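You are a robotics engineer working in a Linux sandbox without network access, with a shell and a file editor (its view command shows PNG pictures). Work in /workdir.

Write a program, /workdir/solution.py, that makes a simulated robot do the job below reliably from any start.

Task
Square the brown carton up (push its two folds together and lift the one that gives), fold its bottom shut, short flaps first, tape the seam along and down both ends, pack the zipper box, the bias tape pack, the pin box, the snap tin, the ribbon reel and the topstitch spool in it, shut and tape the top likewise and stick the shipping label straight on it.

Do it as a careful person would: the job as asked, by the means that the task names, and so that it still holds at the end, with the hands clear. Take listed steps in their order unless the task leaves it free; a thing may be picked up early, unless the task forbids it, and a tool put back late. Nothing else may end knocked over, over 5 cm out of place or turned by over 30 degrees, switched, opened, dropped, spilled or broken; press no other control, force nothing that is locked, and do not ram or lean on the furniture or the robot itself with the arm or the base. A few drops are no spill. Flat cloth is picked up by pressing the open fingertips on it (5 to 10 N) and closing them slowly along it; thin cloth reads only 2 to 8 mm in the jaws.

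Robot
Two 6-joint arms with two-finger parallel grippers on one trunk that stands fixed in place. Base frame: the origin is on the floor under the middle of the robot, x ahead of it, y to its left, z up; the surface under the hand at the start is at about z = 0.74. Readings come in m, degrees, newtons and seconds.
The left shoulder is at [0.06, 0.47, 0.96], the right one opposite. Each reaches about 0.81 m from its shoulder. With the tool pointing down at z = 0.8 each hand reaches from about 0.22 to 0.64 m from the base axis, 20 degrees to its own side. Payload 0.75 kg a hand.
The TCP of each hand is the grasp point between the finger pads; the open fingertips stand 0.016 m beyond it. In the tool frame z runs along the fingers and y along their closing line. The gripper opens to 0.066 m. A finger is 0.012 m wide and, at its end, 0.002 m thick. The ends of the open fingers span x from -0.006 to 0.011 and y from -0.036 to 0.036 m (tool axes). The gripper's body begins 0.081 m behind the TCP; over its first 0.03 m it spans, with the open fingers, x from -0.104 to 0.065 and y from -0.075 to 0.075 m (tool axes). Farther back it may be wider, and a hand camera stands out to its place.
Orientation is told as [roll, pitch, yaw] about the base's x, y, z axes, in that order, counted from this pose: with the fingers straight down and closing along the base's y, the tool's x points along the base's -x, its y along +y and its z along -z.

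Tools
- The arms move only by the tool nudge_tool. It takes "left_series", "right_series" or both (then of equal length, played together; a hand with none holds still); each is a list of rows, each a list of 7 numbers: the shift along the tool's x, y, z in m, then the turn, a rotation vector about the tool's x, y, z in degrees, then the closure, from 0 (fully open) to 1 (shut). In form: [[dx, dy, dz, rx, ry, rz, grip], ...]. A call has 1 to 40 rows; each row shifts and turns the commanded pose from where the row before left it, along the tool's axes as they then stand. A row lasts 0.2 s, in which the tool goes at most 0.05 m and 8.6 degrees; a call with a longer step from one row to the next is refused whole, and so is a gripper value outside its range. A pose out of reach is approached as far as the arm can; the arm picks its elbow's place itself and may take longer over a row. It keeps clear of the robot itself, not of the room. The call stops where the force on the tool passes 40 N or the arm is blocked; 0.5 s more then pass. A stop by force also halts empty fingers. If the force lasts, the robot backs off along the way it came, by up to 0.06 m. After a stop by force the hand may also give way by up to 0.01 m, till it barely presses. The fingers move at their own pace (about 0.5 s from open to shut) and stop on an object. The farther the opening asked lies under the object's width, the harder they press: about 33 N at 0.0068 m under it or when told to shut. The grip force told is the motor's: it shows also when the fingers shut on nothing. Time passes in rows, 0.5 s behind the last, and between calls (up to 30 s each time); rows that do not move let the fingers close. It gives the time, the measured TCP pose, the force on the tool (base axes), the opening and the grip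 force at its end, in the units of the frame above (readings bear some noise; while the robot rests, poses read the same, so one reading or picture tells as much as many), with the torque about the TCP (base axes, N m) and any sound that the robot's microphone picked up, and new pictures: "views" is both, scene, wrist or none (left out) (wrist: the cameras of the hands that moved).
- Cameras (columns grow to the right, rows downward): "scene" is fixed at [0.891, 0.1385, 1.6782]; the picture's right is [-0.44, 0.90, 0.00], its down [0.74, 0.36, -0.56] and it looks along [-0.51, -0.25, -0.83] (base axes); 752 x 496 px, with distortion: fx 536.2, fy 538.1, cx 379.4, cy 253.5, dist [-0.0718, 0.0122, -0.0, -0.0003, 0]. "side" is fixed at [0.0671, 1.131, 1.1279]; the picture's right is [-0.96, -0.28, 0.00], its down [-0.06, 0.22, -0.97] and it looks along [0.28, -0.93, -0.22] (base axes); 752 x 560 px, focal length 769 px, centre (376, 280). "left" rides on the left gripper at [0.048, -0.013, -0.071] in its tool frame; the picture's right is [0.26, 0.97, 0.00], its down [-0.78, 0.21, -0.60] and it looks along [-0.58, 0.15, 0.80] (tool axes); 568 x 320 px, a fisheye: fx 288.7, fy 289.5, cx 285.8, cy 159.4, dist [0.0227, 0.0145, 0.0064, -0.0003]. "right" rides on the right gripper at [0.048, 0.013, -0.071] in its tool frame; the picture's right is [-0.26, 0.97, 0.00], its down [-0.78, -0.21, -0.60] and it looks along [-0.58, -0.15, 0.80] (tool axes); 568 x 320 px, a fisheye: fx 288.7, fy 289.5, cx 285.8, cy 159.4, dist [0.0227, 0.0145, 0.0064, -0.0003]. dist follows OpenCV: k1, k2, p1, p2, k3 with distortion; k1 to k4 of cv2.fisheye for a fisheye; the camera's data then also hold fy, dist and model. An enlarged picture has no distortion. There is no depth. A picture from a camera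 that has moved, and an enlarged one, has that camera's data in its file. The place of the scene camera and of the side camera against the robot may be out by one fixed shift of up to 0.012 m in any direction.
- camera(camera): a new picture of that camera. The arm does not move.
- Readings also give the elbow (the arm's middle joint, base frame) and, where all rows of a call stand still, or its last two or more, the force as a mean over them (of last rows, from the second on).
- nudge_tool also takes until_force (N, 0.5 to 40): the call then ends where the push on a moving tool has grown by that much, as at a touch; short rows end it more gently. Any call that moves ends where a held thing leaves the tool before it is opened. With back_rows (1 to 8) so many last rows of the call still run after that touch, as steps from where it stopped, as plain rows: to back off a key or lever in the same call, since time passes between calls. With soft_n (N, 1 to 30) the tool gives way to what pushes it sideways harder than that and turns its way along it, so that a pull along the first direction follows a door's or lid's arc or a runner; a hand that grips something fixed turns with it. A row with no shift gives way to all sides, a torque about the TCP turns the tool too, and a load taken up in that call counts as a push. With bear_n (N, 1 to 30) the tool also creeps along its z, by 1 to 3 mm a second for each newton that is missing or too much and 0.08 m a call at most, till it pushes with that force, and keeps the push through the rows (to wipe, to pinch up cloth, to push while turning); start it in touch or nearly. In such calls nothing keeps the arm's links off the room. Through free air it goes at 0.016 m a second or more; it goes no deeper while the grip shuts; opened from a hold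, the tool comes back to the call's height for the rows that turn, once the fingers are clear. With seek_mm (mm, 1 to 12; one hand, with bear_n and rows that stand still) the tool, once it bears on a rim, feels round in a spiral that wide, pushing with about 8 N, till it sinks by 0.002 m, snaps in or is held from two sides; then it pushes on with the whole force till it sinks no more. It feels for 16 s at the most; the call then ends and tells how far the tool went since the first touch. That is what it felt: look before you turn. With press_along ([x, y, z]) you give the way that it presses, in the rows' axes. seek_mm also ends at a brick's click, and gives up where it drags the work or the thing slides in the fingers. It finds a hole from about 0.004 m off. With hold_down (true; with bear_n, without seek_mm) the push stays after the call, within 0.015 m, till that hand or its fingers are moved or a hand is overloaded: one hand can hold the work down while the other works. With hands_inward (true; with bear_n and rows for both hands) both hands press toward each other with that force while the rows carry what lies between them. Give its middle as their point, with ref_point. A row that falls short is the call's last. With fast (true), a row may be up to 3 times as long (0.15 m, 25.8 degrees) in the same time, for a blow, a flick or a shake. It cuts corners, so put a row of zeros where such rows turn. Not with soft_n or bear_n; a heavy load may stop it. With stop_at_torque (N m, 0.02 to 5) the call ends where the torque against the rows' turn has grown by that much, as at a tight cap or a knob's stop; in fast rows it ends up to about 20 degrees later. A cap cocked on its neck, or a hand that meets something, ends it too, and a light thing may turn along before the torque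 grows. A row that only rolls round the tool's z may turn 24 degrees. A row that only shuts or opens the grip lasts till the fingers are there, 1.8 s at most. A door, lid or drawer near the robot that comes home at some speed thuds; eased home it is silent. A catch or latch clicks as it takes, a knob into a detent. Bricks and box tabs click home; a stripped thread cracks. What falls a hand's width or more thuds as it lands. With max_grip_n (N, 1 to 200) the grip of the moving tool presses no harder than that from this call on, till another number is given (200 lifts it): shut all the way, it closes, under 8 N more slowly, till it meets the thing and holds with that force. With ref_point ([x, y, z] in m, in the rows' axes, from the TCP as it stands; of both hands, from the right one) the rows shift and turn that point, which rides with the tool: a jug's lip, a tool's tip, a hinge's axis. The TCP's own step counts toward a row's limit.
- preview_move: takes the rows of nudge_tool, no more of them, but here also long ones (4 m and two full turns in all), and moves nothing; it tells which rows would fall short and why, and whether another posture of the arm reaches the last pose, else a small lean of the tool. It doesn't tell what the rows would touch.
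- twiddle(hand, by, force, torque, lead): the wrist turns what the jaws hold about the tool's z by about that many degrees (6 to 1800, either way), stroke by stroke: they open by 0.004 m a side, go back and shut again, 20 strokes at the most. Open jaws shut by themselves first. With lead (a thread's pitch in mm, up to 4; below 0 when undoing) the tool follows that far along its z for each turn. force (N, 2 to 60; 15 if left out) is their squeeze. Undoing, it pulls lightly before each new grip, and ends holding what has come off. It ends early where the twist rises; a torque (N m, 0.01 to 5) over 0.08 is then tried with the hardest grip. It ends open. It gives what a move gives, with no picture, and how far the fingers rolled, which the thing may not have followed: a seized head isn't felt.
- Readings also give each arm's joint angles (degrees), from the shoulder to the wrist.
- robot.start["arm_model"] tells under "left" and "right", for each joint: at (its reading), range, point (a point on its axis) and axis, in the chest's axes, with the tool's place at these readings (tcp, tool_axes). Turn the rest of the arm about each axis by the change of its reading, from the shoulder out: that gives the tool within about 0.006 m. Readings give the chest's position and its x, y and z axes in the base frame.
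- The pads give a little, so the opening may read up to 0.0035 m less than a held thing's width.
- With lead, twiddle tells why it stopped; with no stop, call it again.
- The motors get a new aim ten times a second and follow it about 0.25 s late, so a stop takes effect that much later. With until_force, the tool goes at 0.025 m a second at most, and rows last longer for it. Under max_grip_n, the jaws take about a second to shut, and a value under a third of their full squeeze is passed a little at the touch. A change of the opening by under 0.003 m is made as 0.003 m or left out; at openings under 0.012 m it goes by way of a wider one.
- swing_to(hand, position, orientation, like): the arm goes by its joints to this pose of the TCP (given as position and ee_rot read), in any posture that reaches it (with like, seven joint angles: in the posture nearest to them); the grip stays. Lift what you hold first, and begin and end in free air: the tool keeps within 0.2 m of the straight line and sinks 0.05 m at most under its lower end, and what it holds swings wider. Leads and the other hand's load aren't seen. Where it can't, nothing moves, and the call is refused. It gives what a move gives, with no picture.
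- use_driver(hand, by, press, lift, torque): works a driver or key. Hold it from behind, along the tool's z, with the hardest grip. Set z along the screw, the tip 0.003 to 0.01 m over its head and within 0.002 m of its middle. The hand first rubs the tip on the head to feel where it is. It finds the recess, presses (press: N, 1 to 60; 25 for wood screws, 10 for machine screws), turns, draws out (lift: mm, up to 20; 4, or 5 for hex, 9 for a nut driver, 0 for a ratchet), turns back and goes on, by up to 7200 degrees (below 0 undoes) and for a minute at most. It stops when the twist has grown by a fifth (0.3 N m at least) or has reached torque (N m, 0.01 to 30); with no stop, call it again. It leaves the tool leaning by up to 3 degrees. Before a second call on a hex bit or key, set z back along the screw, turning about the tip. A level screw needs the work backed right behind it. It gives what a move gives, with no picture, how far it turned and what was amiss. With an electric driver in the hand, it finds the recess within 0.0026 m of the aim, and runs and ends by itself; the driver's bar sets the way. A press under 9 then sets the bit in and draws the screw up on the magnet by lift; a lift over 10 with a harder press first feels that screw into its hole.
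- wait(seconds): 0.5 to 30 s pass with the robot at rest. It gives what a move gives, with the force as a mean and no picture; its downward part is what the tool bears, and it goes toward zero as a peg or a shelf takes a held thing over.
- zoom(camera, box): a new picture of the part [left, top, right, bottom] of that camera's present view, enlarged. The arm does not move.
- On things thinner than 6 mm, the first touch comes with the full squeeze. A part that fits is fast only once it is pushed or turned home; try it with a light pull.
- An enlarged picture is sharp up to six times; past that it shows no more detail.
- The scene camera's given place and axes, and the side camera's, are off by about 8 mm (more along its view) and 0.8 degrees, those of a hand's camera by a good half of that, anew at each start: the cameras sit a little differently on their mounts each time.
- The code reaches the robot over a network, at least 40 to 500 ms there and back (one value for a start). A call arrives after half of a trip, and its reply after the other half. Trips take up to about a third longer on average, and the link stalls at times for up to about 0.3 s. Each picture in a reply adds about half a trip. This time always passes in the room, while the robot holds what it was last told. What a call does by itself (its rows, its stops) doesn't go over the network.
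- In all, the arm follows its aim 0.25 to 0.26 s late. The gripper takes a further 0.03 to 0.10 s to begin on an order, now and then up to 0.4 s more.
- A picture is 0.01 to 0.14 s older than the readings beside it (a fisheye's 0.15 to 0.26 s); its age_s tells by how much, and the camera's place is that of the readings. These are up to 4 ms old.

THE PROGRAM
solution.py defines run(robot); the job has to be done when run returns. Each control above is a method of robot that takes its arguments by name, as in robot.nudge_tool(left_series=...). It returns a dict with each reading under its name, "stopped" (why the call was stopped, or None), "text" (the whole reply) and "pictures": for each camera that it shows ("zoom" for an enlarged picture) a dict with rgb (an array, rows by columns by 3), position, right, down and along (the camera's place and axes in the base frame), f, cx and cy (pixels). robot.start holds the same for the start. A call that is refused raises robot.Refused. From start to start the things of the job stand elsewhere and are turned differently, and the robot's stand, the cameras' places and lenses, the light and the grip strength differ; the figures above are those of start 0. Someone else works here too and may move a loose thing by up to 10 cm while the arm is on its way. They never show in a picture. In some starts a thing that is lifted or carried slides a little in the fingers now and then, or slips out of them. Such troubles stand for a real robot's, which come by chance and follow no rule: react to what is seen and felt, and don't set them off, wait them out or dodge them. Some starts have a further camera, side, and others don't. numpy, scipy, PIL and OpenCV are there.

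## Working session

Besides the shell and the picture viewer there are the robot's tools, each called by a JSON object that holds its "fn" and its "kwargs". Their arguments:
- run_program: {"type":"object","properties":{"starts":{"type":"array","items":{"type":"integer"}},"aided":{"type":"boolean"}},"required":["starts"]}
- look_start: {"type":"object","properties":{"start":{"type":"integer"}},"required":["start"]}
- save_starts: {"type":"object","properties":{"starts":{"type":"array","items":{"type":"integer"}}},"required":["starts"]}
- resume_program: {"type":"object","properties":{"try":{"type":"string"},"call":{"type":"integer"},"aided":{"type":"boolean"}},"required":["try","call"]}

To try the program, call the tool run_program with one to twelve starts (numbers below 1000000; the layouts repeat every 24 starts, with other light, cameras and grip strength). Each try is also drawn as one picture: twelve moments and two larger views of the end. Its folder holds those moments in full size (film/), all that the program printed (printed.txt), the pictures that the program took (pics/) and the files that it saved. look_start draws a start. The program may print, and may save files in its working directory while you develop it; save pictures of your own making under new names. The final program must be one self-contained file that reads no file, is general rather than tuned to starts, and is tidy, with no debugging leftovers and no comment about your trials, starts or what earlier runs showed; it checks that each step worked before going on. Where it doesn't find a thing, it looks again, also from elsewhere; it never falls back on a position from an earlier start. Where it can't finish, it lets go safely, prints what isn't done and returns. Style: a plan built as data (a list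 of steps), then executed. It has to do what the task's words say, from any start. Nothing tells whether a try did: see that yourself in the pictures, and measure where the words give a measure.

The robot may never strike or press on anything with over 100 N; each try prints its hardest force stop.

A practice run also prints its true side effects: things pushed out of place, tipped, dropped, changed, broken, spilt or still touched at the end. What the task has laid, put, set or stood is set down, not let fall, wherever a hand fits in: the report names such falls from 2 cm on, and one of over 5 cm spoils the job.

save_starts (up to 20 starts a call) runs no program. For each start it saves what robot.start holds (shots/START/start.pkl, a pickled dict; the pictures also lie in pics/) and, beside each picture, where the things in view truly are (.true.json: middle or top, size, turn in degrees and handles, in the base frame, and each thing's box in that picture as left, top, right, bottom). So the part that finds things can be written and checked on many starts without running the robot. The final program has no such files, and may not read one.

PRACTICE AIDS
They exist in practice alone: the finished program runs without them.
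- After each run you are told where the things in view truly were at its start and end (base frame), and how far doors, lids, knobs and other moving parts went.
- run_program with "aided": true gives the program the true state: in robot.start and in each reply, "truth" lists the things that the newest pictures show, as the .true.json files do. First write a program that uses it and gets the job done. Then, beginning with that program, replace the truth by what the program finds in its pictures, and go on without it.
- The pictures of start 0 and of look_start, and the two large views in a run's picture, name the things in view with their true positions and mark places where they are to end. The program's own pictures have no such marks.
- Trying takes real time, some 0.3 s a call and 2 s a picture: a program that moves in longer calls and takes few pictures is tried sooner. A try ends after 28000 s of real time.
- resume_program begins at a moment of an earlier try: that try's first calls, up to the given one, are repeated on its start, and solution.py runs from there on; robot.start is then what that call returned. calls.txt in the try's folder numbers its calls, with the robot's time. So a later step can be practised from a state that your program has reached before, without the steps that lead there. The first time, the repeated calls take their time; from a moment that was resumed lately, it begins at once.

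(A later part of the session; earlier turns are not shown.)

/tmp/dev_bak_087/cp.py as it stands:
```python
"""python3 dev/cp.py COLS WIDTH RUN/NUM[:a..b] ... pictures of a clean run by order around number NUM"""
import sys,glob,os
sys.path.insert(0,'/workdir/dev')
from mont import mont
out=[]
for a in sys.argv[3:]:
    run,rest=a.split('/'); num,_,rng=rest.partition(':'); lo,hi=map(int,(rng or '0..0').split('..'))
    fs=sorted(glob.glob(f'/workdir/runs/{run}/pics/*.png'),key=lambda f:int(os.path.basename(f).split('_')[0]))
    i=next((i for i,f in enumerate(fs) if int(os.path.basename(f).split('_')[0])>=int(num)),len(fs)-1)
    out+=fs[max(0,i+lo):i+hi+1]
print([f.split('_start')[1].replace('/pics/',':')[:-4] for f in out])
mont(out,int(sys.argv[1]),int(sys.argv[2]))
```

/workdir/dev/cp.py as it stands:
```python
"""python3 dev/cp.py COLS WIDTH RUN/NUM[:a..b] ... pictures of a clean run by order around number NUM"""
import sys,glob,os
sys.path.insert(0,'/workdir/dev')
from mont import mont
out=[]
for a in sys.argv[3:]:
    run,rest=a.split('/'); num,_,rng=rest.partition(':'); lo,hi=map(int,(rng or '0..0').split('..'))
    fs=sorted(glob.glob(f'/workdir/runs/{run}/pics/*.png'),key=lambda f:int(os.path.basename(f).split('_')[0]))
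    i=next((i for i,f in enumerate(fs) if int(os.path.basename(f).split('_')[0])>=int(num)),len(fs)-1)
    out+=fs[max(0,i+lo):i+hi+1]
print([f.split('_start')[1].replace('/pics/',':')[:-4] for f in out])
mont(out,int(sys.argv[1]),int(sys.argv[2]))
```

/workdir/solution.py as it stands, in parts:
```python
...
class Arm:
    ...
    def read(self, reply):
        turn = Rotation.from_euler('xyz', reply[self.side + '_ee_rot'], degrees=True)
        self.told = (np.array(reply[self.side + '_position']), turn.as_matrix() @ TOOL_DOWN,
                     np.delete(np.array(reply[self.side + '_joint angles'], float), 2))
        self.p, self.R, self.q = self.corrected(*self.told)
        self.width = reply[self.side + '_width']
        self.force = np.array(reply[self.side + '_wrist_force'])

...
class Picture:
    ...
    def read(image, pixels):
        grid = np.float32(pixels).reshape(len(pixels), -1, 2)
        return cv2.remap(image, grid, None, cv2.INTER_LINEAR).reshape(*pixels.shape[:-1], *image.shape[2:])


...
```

{"fn": "run_program", "kwargs": {"starts": [48,49,50,51,52,53]}}

```text
start 48: the program ran to its end; ended at 1660 s after 744 calls; force stops 0; side effects: none; picture: runs/089_start48/film.png
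truly, at the start (base frame, m): brown carton middle [0.405, -0.165, 0.742], turned -70.0 degrees; zipper box middle [0.32, 0.252, 0.754], turned -30.0 degrees; brown carton inside top [0.363, -0.18, 0.828], turned -70.0 degrees; bias tape pack middle [0.349, 0.028, 0.751], turned -89.0 degrees; pin box middle [0.407, 0.156, 0.752], turned -176.0 degrees; snap tin middle [0.445, 0.071, 0.755], turned 22.0 degrees; ribbon reel middle [0.293, 0.12, 0.754], turned 166.0 degrees; topstitch spool middle [0.522, 0.187, 0.768], turned 111.0 degrees; shipping label middle [0.615, 0.09, 0.815], turned -96.0 degrees; brown carton left bottom flap middle [0.309, -0.162, 0.749], turned to 0.0 degrees (shut 90.0, open 0.0); brown carton front bottom flap middle [0.317, -0.197, 0.742], turned to 0.0 degrees (shut 90.0, open 0.0); brown carton left wall middle [0.393, -0.132, 0.749], turned to 2.0 degrees (shut 90.0, open 0.0); brown carton back bottom flap middle [0.374, -0.357, 0.752], turned to 0.0 degrees (shut 90.0, open 0.0); brown carton back wall middle [0.462, -0.325, 0.752], turned to 178.0 degrees (shut 90.0, open 0.0); brown carton left top flap middle [0.478, -0.102, 0.749], turned to 0.0 degrees (shut 90.0, open 0.0); brown carton front top flap middle [0.493, -0.134, 0.742], turned to 0.0 degrees (shut 90.0, open 0.0)
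truly, at the end (base frame, m): brown carton middle [0.517, -0.075, 0.792], turned -46.0 degrees; zipper box middle [0.423, -0.144, 0.781], turned 49.0 degrees; brown carton inside top [0.454, -0.135, 0.748], turned -46.0 degrees; bias tape pack middle [0.414, -0.139, 0.757], turned 46.0 degrees; pin box middle [0.446, -0.188, 0.758], turned -133.0 degrees; snap tin middle [0.492, -0.14, 0.761], turned 147.0 degrees; ribbon reel middle [0.479, -0.082, 0.76], turned 8.0 degrees; topstitch spool middle [0.492, -0.089, 0.801], turned -168.0 degrees; shipping label middle [0.481, -0.11, 0.845], turned -136.0 degrees; brown carton left top flap middle [0.402, -0.079, 0.838], turned to 91.3 degrees (shut 90.0, open 0.0); brown carton back top flap middle [0.426, -0.169, 0.843], turned to 90.2 degrees (shut 90.0, open 0.0); brown carton front top flap middle [0.485, -0.105, 0.843], turned to 90.3 degrees (shut 90.0, open 0.0); brown carton left wall middle [0.372, -0.049, 0.792], turned to 88.0 degrees (shut 90.0, open 0.0); brown carton back wall middle [0.395, -0.199, 0.792], turned to 92.0 degrees (shut 90.0, open 0.0); brown carton right top flap middle [0.509, -0.195, 0.837], turned to 92.6 degrees (shut 90.0, open 0.0); brown carton left bottom flap middle [0.402, -0.079, 0.745], turned to 89.7 degrees (shut 90.0, open 0.0)
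truly, parts that move: brown carton left bottom flap turns from 90 (shut) to 0 (open) degrees: 0 at the start, -18 to 160.7 on the way, 89.7 at the end; brown carton front bottom flap turns from 90 (shut) to 0 (open) degrees: 0 at the start, -2.4 to 90.5 on the way, 90 at the end; brown carton left wall turns from 90 (shut) to 0 (open) degrees: 2 at the start, 2 to 135 on the way, 88 at the end; brown carton back bottom flap turns from 90 (shut) to 0 (open) degrees: 0 at the start, -1.5 to 90.4 on the way, 90 at the end; brown carton back wall turns from 90 (shut) to 0 (open) degrees: 178 at the start, 45 to 178 on the way, 92 at the end; brown carton left top flap turns from 90 (shut) to 0 (open) degrees: 0 at the start, 0 to 160 on the way, 91.3 at the end; brown carton front top flap turns from 90 (shut) to 0 (open) degrees: 0 at the start, -92.3 to 90.3 on the way, 90.3 at the end; brown carton back top flap turns from 90 (shut) to 0 (open) degrees: 0 at the start, -93.4 to 90.4 on the way, 90.2 at the end
Setback in "pack ribbon reel": the ribbon reel is nowhere to be seen
The carton is packed, taped and labelled.

start 49: the program ran to its end; ended at 1475 s after 700 calls; force stops 0; side effects: none; picture: runs/089_start49/film.png
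truly, at the start (base frame, m): brown carton middle [0.441, -0.142, 0.742], turned -107.0 degrees; zipper box middle [0.391, 0.118, 0.754], turned -111.0 degrees; brown carton inside top [0.398, -0.129, 0.828], turned -107.0 degrees; bias tape pack middle [0.545, 0.119, 0.751], turned 45.0 degrees; pin box middle [0.304, 0.055, 0.752], turned -75.0 degrees; snap tin middle [0.44, 0.295, 0.755], turned 85.0 degrees; ribbon reel middle [0.36, 0.25, 0.754], turned -15.0 degrees; topstitch spool middle [0.571, 0.226, 0.768], turned 61.0 degrees; shipping label middle [0.67, 0.126, 0.815], turned -112.0 degrees; brown carton left bottom flap middle [0.365, -0.082, 0.749], turned to 0.0 degrees (shut 90.0, open 0.0); brown carton front bottom flap middle [0.351, -0.114, 0.742], turned to 0.0 degrees (shut 90.0, open 0.0); brown carton back bottom flap middle [0.301, -0.277, 0.752], turned to 0.0 degrees (shut 90.0, open 0.0); brown carton left wall middle [0.451, -0.108, 0.749], turned to 2.0 degrees (shut 90.0, open 0.0); brown carton back wall middle [0.391, -0.304, 0.752], turned to 178.0 degrees (shut 90.0, open 0.0); label feeder middle [0.694, 0.117, 0.777], turned -112.0 degrees; brown carton left top flap middle [0.537, -0.134, 0.749], turned to 0.0 degrees (shut 90.0, open 0.0)
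truly, at the end (base frame, m): brown carton middle [0.524, -0.086, 0.792], turned -42.0 degrees; zipper box middle [0.435, -0.164, 0.781], turned 55.0 degrees; brown carton inside top [0.466, -0.151, 0.748], turned -42.0 degrees; bias tape pack middle [0.426, -0.153, 0.758], turned 51.0 degrees; pin box middle [0.465, -0.2, 0.758], turned 55.0 degrees; snap tin middle [0.505, -0.147, 0.761], turned 165.0 degrees; ribbon reel middle [0.483, -0.094, 0.76], turned 81.0 degrees; topstitch spool middle [0.5, -0.102, 0.8], turned 133.0 degrees; shipping label middle [0.492, -0.129, 0.845], turned -131.0 degrees; brown carton left top flap middle [0.411, -0.1, 0.837], turned to 92.2 degrees (shut 90.0, open 0.0); brown carton back top flap middle [0.442, -0.188, 0.843], turned to 90.1 degrees (shut 90.0, open 0.0); brown carton front top flap middle [0.495, -0.118, 0.843], turned to 90.3 degrees (shut 90.0, open 0.0); brown carton left wall middle [0.377, -0.072, 0.792], turned to 87.8 degrees (shut 90.0, open 0.0); brown carton back wall middle [0.414, -0.22, 0.792], turned to 92.2 degrees (shut 90.0, open 0.0); brown carton right top flap middle [0.527, -0.206, 0.838], turned to 90.9 degrees (shut 90.0, open 0.0); brown carton left bottom flap middle [0.411, -0.1, 0.745], turned to 89.7 degrees (shut 90.0, open 0.0)
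truly, parts that move: brown carton left bottom flap turns from 90 (shut) to 0 (open) degrees: 0 at the start, -18 to 159.7 on the way, 89.7 at the end; brown carton front bottom flap turns from 90 (shut) to 0 (open) degrees: 0 at the start, -2.5 to 90.4 on the way, 90 at the end; brown carton back bottom flap turns from 90 (shut) to 0 (open) degrees: 0 at the start, -1.5 to 90.4 on the way, 90 at the end; brown carton left wall turns from 90 (shut) to 0 (open) degrees: 2 at the start, 2 to 135 on the way, 87.8 at the end; brown carton back wall turns from 90 (shut) to 0 (open) degrees: 178 at the start, 45 to 178 on the way, 92.2 at the end; brown carton left top flap turns from 90 (shut) to 0 (open) degrees: 0 at the start, 0 to 161.8 on the way, 92.2 at the end; brown carton back top flap turns from 90 (shut) to 0 (open) degrees: 0 at the start, -95 to 90.4 on the way, 90.1 at the end; brown carton front top flap turns from 90 (shut) to 0 (open) degrees: 0 at the start, -96.1 to 90.4 on the way, 90.3 at the end
The carton is packed, taped and labelled.

start 50: the program ran to its end; ended at 1459 s after 718 calls; force stops 0; side effects: none; picture: runs/089_start50/film.png
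truly, at the start (base frame, m): brown carton middle [0.455, -0.216, 0.742], turned -72.0 degrees; zipper box middle [0.33, 0.227, 0.754], turned -79.0 degrees; brown carton inside top [0.413, -0.229, 0.828], turned -72.0 degrees; bias tape pack middle [0.377, 0.045, 0.751], turned -110.0 degrees; pin box middle [0.291, 0.013, 0.752], turned -98.0 degrees; snap tin middle [0.521, 0.231, 0.755], turned -124.0 degrees; ribbon reel middle [0.48, 0.065, 0.754], turned 91.0 degrees; topstitch spool middle [0.438, 0.164, 0.768], turned 23.0 degrees; shipping label middle [0.587, 0.105, 0.815], turned -90.0 degrees; brown carton left bottom flap middle [0.359, -0.21, 0.749], turned to 0.0 degrees (shut 90.0, open 0.0); brown carton front bottom flap middle [0.366, -0.245, 0.742], turned to 0.0 degrees (shut 90.0, open 0.0); brown carton left wall middle [0.444, -0.182, 0.749], turned to 2.0 degrees (shut 90.0, open 0.0); label feeder middle [0.613, 0.105, 0.777], turned -90.0 degrees; brown carton left top flap middle [0.53, -0.154, 0.749], turned to 0.0 degrees (shut 90.0, open 0.0); brown carton front top flap middle [0.544, -0.187, 0.742], turned to 0.0 degrees (shut 90.0, open 0.0); brown carton back bottom flap middle [0.418, -0.406, 0.752], turned to 0.0 degrees (shut 90.0, open 0.0)
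truly, at the end (base frame, m): brown carton middle [0.507, -0.079, 0.792], turned -49.0 degrees; zipper box middle [0.406, -0.147, 0.781], turned 46.0 degrees; brown carton inside top [0.442, -0.135, 0.748], turned -49.0 degrees; bias tape pack middle [0.406, -0.136, 0.757], turned 43.0 degrees; pin box middle [0.43, -0.187, 0.758], turned 46.0 degrees; snap tin middle [0.476, -0.143, 0.761], turned -45.0 degrees; ribbon reel middle [0.468, -0.087, 0.76], turned 106.0 degrees; topstitch spool middle [0.485, -0.093, 0.801], turned 106.0 degrees; shipping label middle [0.473, -0.111, 0.845], turned -138.0 degrees; brown carton left top flap middle [0.393, -0.077, 0.836], turned to 94.7 degrees (shut 90.0, open 0.0); brown carton back top flap middle [0.413, -0.169, 0.843], turned to 90.2 degrees (shut 90.0, open 0.0); brown carton front top flap middle [0.475, -0.107, 0.843], turned to 90.4 degrees (shut 90.0, open 0.0); brown carton left wall middle [0.364, -0.046, 0.792], turned to 87.9 degrees (shut 90.0, open 0.0); brown carton right top flap middle [0.494, -0.198, 0.838], turned to 91.0 degrees (shut 90.0, open 0.0); brown carton back wall middle [0.38, -0.197, 0.792], turned to 92.1 degrees (shut 90.0, open 0.0); brown carton left bottom flap middle [0.393, -0.077, 0.745], turned to 89.7 degrees (shut 90.0, open 0.0)
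truly, parts that move: brown carton left bottom flap turns from 90 (shut) to 0 (open) degrees: 0 at the start, -18.2 to 161.2 on the way, 89.7 at the end; brown carton front bottom flap turns from 90 (shut) to 0 (open) degrees: 0 at the start, -1.9 to 90.4 on the way, 90 at the end; brown carton left wall turns from 90 (shut) to 0 (open) degrees: 2 at the start, 2 to 93.1 on the way, 87.9 at the end; brown carton left top flap turns from 90 (shut) to 0 (open) degrees: 0 at the start, 0 to 165.1 on the way, 94.7 at the end; brown carton front top flap turns from 90 (shut) to 0 (open) degrees: 0 at the start, -91.3 to 90.4 on the way, 90.4 at the end; brown carton back bottom flap turns from 90 (shut) to 0 (open) degrees: 0 at the start, -1.5 to 90.4 on the way, 90 at the end; brown carton back wall turns from 90 (shut) to 0 (open) degrees: 178 at the start, 45 to 178 on the way, 92.1 at the end; brown carton right bottom flap turns from 90 (shut) to 0 (open) degrees: -0 at the start, -1.7 to 164.7 on the way, 89.7 at the end
The carton is packed, taped and labelled.

start 51: the program ran to its end; ended at 1483 s after 717 calls; force stops 0; side effects: none; picture: runs/089_start51/film.png
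truly, at the start (base frame, m): brown carton middle [0.477, -0.055, 0.742], turned -90.0 degrees; zipper box middle [0.313, 0.354, 0.754], turned 92.0 degrees; brown carton inside top [0.432, -0.055, 0.828], turned -90.0 degrees; bias tape pack middle [0.575, 0.293, 0.751], turned -59.0 degrees; pin box middle [0.473, 0.267, 0.752], turned -180.0 degrees; snap tin middle [0.348, 0.253, 0.755], turned 166.0 degrees; ribbon reel middle [0.36, 0.104, 0.754], turned -120.0 degrees; topstitch spool middle [0.614, 0.097, 0.768], turned -44.0 degrees; shipping label middle [0.672, 0.21, 0.815], turned -90.0 degrees; brown carton front bottom flap middle [0.383, -0.055, 0.742], turned to 0.0 degrees (shut 90.0, open 0.0); brown carton left bottom flap middle [0.387, -0.02, 0.749], turned to 0.0 degrees (shut 90.0, open 0.0); brown carton back bottom flap middle [0.383, -0.225, 0.752], turned to 0.0 degrees (shut 90.0, open 0.0); brown carton left wall middle [0.477, -0.02, 0.749], turned to 2.0 degrees (shut 90.0, open 0.0); brown carton back wall middle [0.477, -0.225, 0.752], turned to 178.0 degrees (shut 90.0, open 0.0); brown carton left top flap middle [0.567, -0.02, 0.749], turned to 0.0 degrees (shut 90.0, open 0.0); brown carton front top flap middle [0.571, -0.055, 0.742], turned to 0.0 degrees (shut 90.0, open 0.0)
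truly, at the end (base frame, m): brown carton middle [0.516, -0.072, 0.792], turned -47.0 degrees; zipper box middle [0.42, -0.148, 0.781], turned -135.0 degrees; brown carton inside top [0.452, -0.13, 0.748], turned -47.0 degrees; bias tape pack middle [0.416, -0.135, 0.757], turned 44.0 degrees; pin box middle [0.445, -0.187, 0.759], turned -135.0 degrees; snap tin middle [0.492, -0.145, 0.762], turned -111.0 degrees; ribbon reel middle [0.479, -0.093, 0.759], turned -28.0 degrees; topstitch spool middle [0.492, -0.094, 0.801], turned 6.0 degrees; shipping label middle [0.479, -0.107, 0.845], turned -137.0 degrees; brown carton left top flap middle [0.4, -0.073, 0.837], turned to 92.2 degrees (shut 90.0, open 0.0); brown carton back top flap middle [0.422, -0.162, 0.843], turned to 90.4 degrees (shut 90.0, open 0.0); brown carton front top flap middle [0.484, -0.101, 0.843], turned to 90.4 degrees (shut 90.0, open 0.0); brown carton left wall middle [0.37, -0.042, 0.792], turned to 88.8 degrees (shut 90.0, open 0.0); brown carton back wall middle [0.39, -0.192, 0.792], turned to 91.2 degrees (shut 90.0, open 0.0); brown carton right top flap middle [0.506, -0.19, 0.836], turned to 94.8 degrees (shut 90.0, open 0.0); brown carton left bottom flap middle [0.4, -0.073, 0.745], turned to 89.7 degrees (shut 90.0, open 0.0)
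truly, parts that move: brown carton front bottom flap turns from 90 (shut) to 0 (open) degrees: 0 at the start, -2.9 to 90.4 on the way, 90 at the end; brown carton left bottom flap turns from 90 (shut) to 0 (open) degrees: 0 at the start, -20.1 to 159.3 on the way, 89.7 at the end; brown carton back bottom flap turns from 90 (shut) to 0 (open) degrees: 0 at the start, -1.5 to 90.4 on the way, 90 at the end; brown carton left wall turns from 90 (shut) to 0 (open) degrees: 2 at the start, 2 to 135 on the way, 88.8 at the end; brown carton back wall turns from 90 (shut) to 0 (open) degrees: 178 at the start, 45 to 178 on the way, 91.2 at the end; brown carton left top flap turns from 90 (shut) to 0 (open) degrees: 0 at the start, 0 to 159.1 on the way, 92.2 at the end; brown carton front top flap turns from 90 (shut) to 0 (open) degrees: 0 at the start, -95.8 to 90.5 on the way, 90.4 at the end; brown carton back top flap turns from 90 (shut) to 0 (open) degrees: 0 at the start, -94.2 to 90.6 on the way, 90.4 at the end
The carton is packed, taped and labelled.

start 52: the program ran to its end; ended at 1545 s after 703 calls; force stops 0; side effects: none; picture: runs/089_start52/film.png
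truly, at the start (base frame, m): brown carton middle [0.481, -0.186, 0.742], turned -95.0 degrees; zipper box middle [0.312, 0.185, 0.754], turned 107.0 degrees; brown carton inside top [0.437, -0.183, 0.828], turned -95.0 degrees; bias tape pack middle [0.397, 0.015, 0.751], turned -95.0 degrees; pin box middle [0.443, 0.125, 0.752], turned 87.0 degrees; snap tin middle [0.299, 0.09, 0.755], turned -178.0 degrees; ribbon reel middle [0.548, -0.013, 0.754], turned -90.0 degrees; topstitch spool middle [0.513, 0.201, 0.768], turned -103.0 degrees; shipping label middle [0.622, 0.06, 0.815], turned -90.0 degrees; brown carton left bottom flap middle [0.394, -0.144, 0.749], turned to 0.0 degrees (shut 90.0, open 0.0); brown carton front bottom flap middle [0.388, -0.179, 0.742], turned to 0.0 degrees (shut 90.0, open 0.0); brown carton left wall middle [0.484, -0.151, 0.749], turned to 2.0 degrees (shut 90.0, open 0.0); brown carton back bottom flap middle [0.374, -0.348, 0.752], turned to 0.0 degrees (shut 90.0, open 0.0); label feeder middle [0.648, 0.06, 0.777], turned -90.0 degrees; brown carton left top flap middle [0.574, -0.158, 0.749], turned to 0.0 degrees (shut 90.0, open 0.0); brown carton back wall middle [0.468, -0.356, 0.752], turned to 178.0 degrees (shut 90.0, open 0.0)
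truly, at the end (base frame, m): brown carton middle [0.517, -0.079, 0.792], turned -45.0 degrees; zipper box middle [0.428, -0.155, 0.781], turned -122.0 degrees; brown carton inside top [0.456, -0.14, 0.748], turned -45.0 degrees; bias tape pack middle [0.423, -0.148, 0.757], turned 47.0 degrees; pin box middle [0.46, -0.201, 0.759], turned -130.0 degrees; snap tin middle [0.496, -0.135, 0.761], turned -77.0 degrees; ribbon reel middle [0.479, -0.081, 0.76], turned -54.0 degrees; topstitch spool middle [0.496, -0.089, 0.8], turned -30.0 degrees; shipping label middle [0.486, -0.119, 0.845], turned -135.0 degrees; brown carton left top flap middle [0.404, -0.086, 0.839], turned to 90.8 degrees (shut 90.0, open 0.0); brown carton back top flap middle [0.43, -0.176, 0.843], turned to 90.2 degrees (shut 90.0, open 0.0); brown carton front top flap middle [0.487, -0.11, 0.843], turned to 90.3 degrees (shut 90.0, open 0.0); brown carton left wall middle [0.372, -0.057, 0.792], turned to 87.8 degrees (shut 90.0, open 0.0); brown carton right top flap middle [0.513, -0.199, 0.839], turned to 90.1 degrees (shut 90.0, open 0.0); brown carton back wall middle [0.399, -0.206, 0.792], turned to 92.2 degrees (shut 90.0, open 0.0); brown carton left bottom flap middle [0.404, -0.086, 0.745], turned to 89.7 degrees (shut 90.0, open 0.0)
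truly, parts that move: brown carton left bottom flap turns from 90 (shut) to 0 (open) degrees: 0 at the start, -18.2 to 160.5 on the way, 89.7 at the end; brown carton front bottom flap turns from 90 (shut) to 0 (open) degrees: 0 at the start, -1.3 to 90.4 on the way, 90 at the end; brown carton left wall turns from 90 (shut) to 0 (open) degrees: 2 at the start, 2 to 135 on the way, 87.8 at the end; brown carton back bottom flap turns from 90 (shut) to 0 (open) degrees: 0 at the start, -1.5 to 90.3 on the way, 90 at the end; brown carton left top flap turns from 90 (shut) to 0 (open) degrees: 0 at the start, 0 to 160.4 on the way, 90.8 at the end; brown carton back wall turns from 90 (shut) to 0 (open) degrees: 178 at the start, 45 to 178 on the way, 92.2 at the end; brown carton front top flap turns from 90 (shut) to 0 (open) degrees: 0 at the start, -94.8 to 90.3 on the way, 90.3 at the end; brown carton back top flap turns from 90 (shut) to 0 (open) degrees: 0 at the start, -92.7 to 90.3 on the way, 90.2 at the end
The carton is packed, taped and labelled.

start 53: the program ran to its end; ended at 1533 s after 709 calls; force stops 0; side effects: none; picture: runs/089_start53/film.png
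truly, at the start (base frame, m): brown carton middle [0.427, -0.105, 0.742], turned -90.0 degrees; zipper box middle [0.312, 0.225, 0.754], turned -93.0 degrees; brown carton inside top [0.382, -0.105, 0.828], turned -90.0 degrees; bias tape pack middle [0.397, 0.115, 0.751], turned -95.0 degrees; pin box middle [0.295, 0.084, 0.752], turned -28.0 degrees; snap tin middle [0.525, 0.284, 0.755], turned -177.0 degrees; ribbon reel middle [0.517, 0.05, 0.754], turned -87.0 degrees; topstitch spool middle [0.584, 0.052, 0.768], turned -179.0 degrees; shipping label middle [0.622, 0.16, 0.815], turned -90.0 degrees; brown carton left bottom flap middle [0.337, -0.07, 0.749], turned to 0.0 degrees (shut 90.0, open 0.0); brown carton front bottom flap middle [0.333, -0.105, 0.742], turned to 0.0 degrees (shut 90.0, open 0.0); brown carton left wall middle [0.427, -0.07, 0.749], turned to 2.0 degrees (shut 90.0, open 0.0); brown carton back bottom flap middle [0.333, -0.275, 0.752], turned to 0.0 degrees (shut 90.0, open 0.0); brown carton back wall middle [0.427, -0.275, 0.752], turned to 178.0 degrees (shut 90.0, open 0.0); brown carton left top flap middle [0.517, -0.07, 0.749], turned to 0.0 degrees (shut 90.0, open 0.0); brown carton front top flap middle [0.521, -0.105, 0.742], turned to 0.0 degrees (shut 90.0, open 0.0)
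truly, at the end (base frame, m): brown carton middle [0.519, -0.08, 0.792], turned -47.0 degrees; zipper box middle [0.425, -0.152, 0.785], turned 51.0 degrees; brown carton inside top [0.455, -0.139, 0.748], turned -47.0 degrees; bias tape pack middle [0.414, -0.148, 0.757], turned 45.0 degrees; pin box middle [0.445, -0.189, 0.758], turned 45.0 degrees; snap tin middle [0.49, -0.144, 0.761], turned -124.0 degrees; ribbon reel middle [0.473, -0.093, 0.76], turned -27.0 degrees; topstitch spool middle [0.488, -0.1, 0.801], turned -136.0 degrees; shipping label middle [0.482, -0.118, 0.845], turned -137.0 degrees; brown carton left top flap middle [0.404, -0.082, 0.839], turned to 90.3 degrees (shut 90.0, open 0.0); brown carton back top flap middle [0.426, -0.171, 0.843], turned to 90.2 degrees (shut 90.0, open 0.0); brown carton front top flap middle [0.487, -0.109, 0.843], turned to 90.3 degrees (shut 90.0, open 0.0); brown carton left wall middle [0.373, -0.051, 0.792], turned to 88.6 degrees (shut 90.0, open 0.0); brown carton back wall middle [0.394, -0.201, 0.792], turned to 91.4 degrees (shut 90.0, open 0.0); brown carton right top flap middle [0.509, -0.198, 0.838], turned to 91.0 degrees (shut 90.0, open 0.0); brown carton left bottom flap middle [0.404, -0.082, 0.745], turned to 89.7 degrees (shut 90.0, open 0.0)
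truly, parts that move: brown carton left bottom flap turns from 90 (shut) to 0 (open) degrees: 0 at the start, -20.1 to 164.2 on the way, 89.7 at the end; brown carton front bottom flap turns from 90 (shut) to 0 (open) degrees: 0 at the start, -1.5 to 90.4 on the way, 90 at the end; brown carton left wall turns from 90 (shut) to 0 (open) degrees: 2 at the start, 2 to 91.8 on the way, 88.6 at the end; brown carton back bottom flap turns from 90 (shut) to 0 (open) degrees: 0 at the start, -1.5 to 90.4 on the way, 90.1 at the end; brown carton back wall turns from 90 (shut) to 0 (open) degrees: 178 at the start, 45 to 178 on the way, 91.4 at the end; brown carton left top flap turns from 90 (shut) to 0 (open) degrees: 0 at the start, 0 to 158.7 on the way, 90.3 at the end; brown carton front top flap turns from 90 (shut) to 0 (open) degrees: 0 at the start, -93.9 to 90.3 on the way, 90.3 at the end; brown carton right bottom flap turns from 90 (shut) to 0 (open) degrees: -0 at the start, -1 to 164.1 on the way, 89.7 at the end
Setback in "clear table": the zipper box slipped from the fingers
The carton is packed, taped and labelled.
```

```bash
cd /workdir/dev; export OMP_NUM_THREADS=1 OPENBLAS_NUM_THREADS=1; timeout 200 python3 t_end.py 089 48 49 50 51 52 53; python3 cp.py 4 400 089_start48/9999:-1..0 089_start49/9999:-1..0 089_start50/9999:-1..0 089_start51/9999:-1..0 089_start52/9999:-1..0 089_start53/9999:-1..0; cd ..; python3 dev/build.py /tmp/check.py; cmp solution.py /tmp/check.py && echo same; ls -l --time-style=full-iso solution.py; grep -n -i -E "truth|practice|open\(|peek|debug|trial|start [0-9]" solution.py; grep -n "^import\|^from" solution.py; grep -h Setback runs/08[89]_*/printed.txt
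```

```text
48:364 bottom seam 0.90 far [0.35 0.34 0.31 0.28 0.28 0.24 0.2  0.  ] near [0.77 0.54 0.49 0.46 0.44 0.37 0.36 0.13]
48:783 top    seam 0.92 far [0.29 0.27 0.24 0.23 0.24 0.29 0.28 0.26] near [0.3  0.29 0.27 0.24 0.23 0.21 0.21 0.23]
49:336 bottom seam 0.95 far [0.15 0.14 0.13 0.14 0.15 0.15 0.11 0.  ] near [0.89 0.7  0.62 0.59 0.58 0.56 0.52 0.14]
49:735 top    seam 0.95 far [0.3  0.3  0.27 0.27 0.24 0.3  0.29 0.32] near [0.44 0.44 0.14 0.01 0.03 0.2  0.28 0.31]
50:352 bottom seam 0.91 far [0.15 0.12 0.1  0.11 0.1  0.01 0.01 0.  ] near [0.79 0.77 0.72 0.69 0.69 0.68 0.62 0.32]
50:753 top    seam 0.92 far [0.24 0.23 0.24 0.22 0.31 0.27 0.24 0.25] near [0.53 0.53 0.46 0.49 0.44 0.42 0.39 0.38]
51:350 bottom seam 0.90 far [0.15 0.14 0.15 0.12 0.14 0.13 0.11 0.02] near [ 1.1   1.02  1.03  1.01  0.55  0.03 -0.01  0.01]
51:753 top    seam 0.89 far [0.3  0.26 0.25 0.23 0.26 0.3  0.29 0.31] near [0.76 0.72 0.59 0.55 0.47 0.46 0.38 0.3 ]
52:376 bottom seam 0.87 far [ 0.3   0.28  0.28  0.29  0.27  0.25  0.3  -0.01] near [0.9  0.78 0.74 0.72 0.71 0.69 0.64 0.33]
52:741 top    seam 0.87 far [0.33 0.31 0.27 0.3  0.29 0.32 0.29 0.31] near [0.64 0.51 0.5  0.46 0.45 0.4  0.39 0.38]
53:379 bottom seam 0.93 far [0.38 0.32 0.29 0.28 0.31 0.31 0.29 0.03] near [0.85 0.76 0.73 0.72 0.74 0.7  0.62 0.24]
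53:746 top    seam 0.92 far [0.31 0.29 0.31 0.28 0.28 0.32 0.33 0.32] near [0.58 0.56 0.56 0.5  0.5  0.48 0.45 0.42]
['48:807_left', '48:808_right', '49:758_left', '49:759_right', '50:778_left', '50:779_right', '51:776_left', '51:777_right', '52:764_left', '52:765_right', '53:769_left', '53:770_right']
2052 lines; longest 130
same
-rw-r--r-- 1 agent agent 111233 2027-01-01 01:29:08.546181543 +0000 solution.py
6:import contextlib
7:import itertools
8:import re
10:import cv2
11:import numpy as np
12:from scipy.linalg import block_diag
13:from scipy.spatial.transform import Rotation
Setback in "survey": not found: bias tape pack
Setback in "pack bias tape pack": the bias tape pack is out of reach
Setback in "brace feet": the jaws missed a flap
Setback in "brace feet": the jaws missed a flap
Setback in "clear table": stopped in row 4 (left hand): the arm was blocked (hand on something outside); the commanded pose is now the measured one
Setback in "pack ribbon reel": the ribbon reel is nowhere to be seen
Setback in "clear table": the zipper box slipped from the fingers
```

View /tmp/m.png

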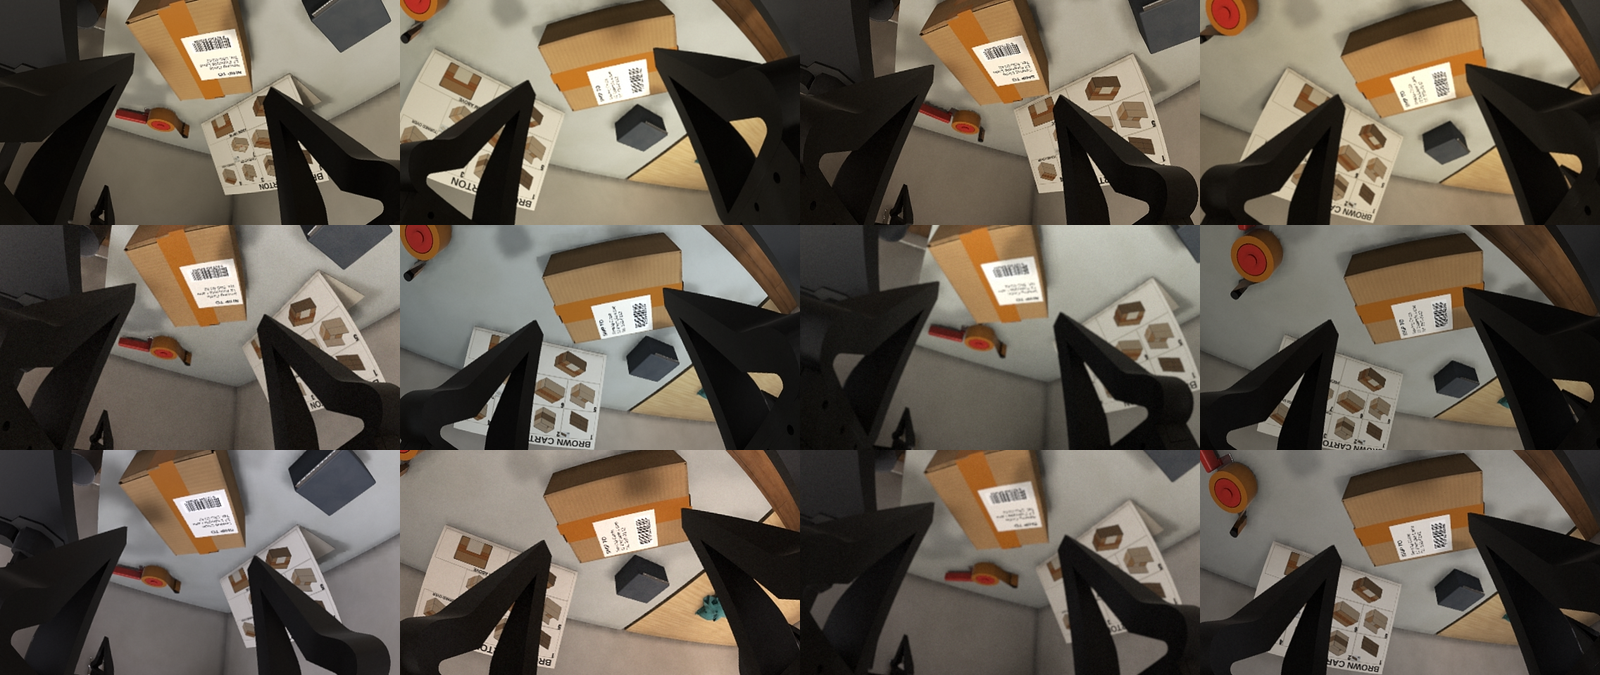

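```bash
cd /workdir && ls -l --time-style=full-iso solution.py && wc -l solution.py && python3 -c "import ast;t=ast.parse(open('solution.py').read());print('parses; run defined:',any(getattr(n,'name','')=='run' for n in t.body))" && echo "--- file reads / truth:" && (grep -nE "open\(|pickle|np\.load|imread|truth" solution.py || echo none) && echo "--- last runs:" && ls -d */*08[89]* *08[89]* 2>/dev/null | head -20
```

```text
-rw-r--r-- 1 agent agent 111233 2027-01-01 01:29:08.546181543 +0000 solution.py
2051 solution.py
parses; run defined: True
--- file reads / truth:
none
--- last runs:
runs/088_start42
runs/088_start43
runs/088_start44
runs/088_start45
runs/088_start46
runs/088_start47
runs/089_start48
runs/089_start49
runs/089_start50
runs/089_start51
runs/089_start52
runs/089_start53
```

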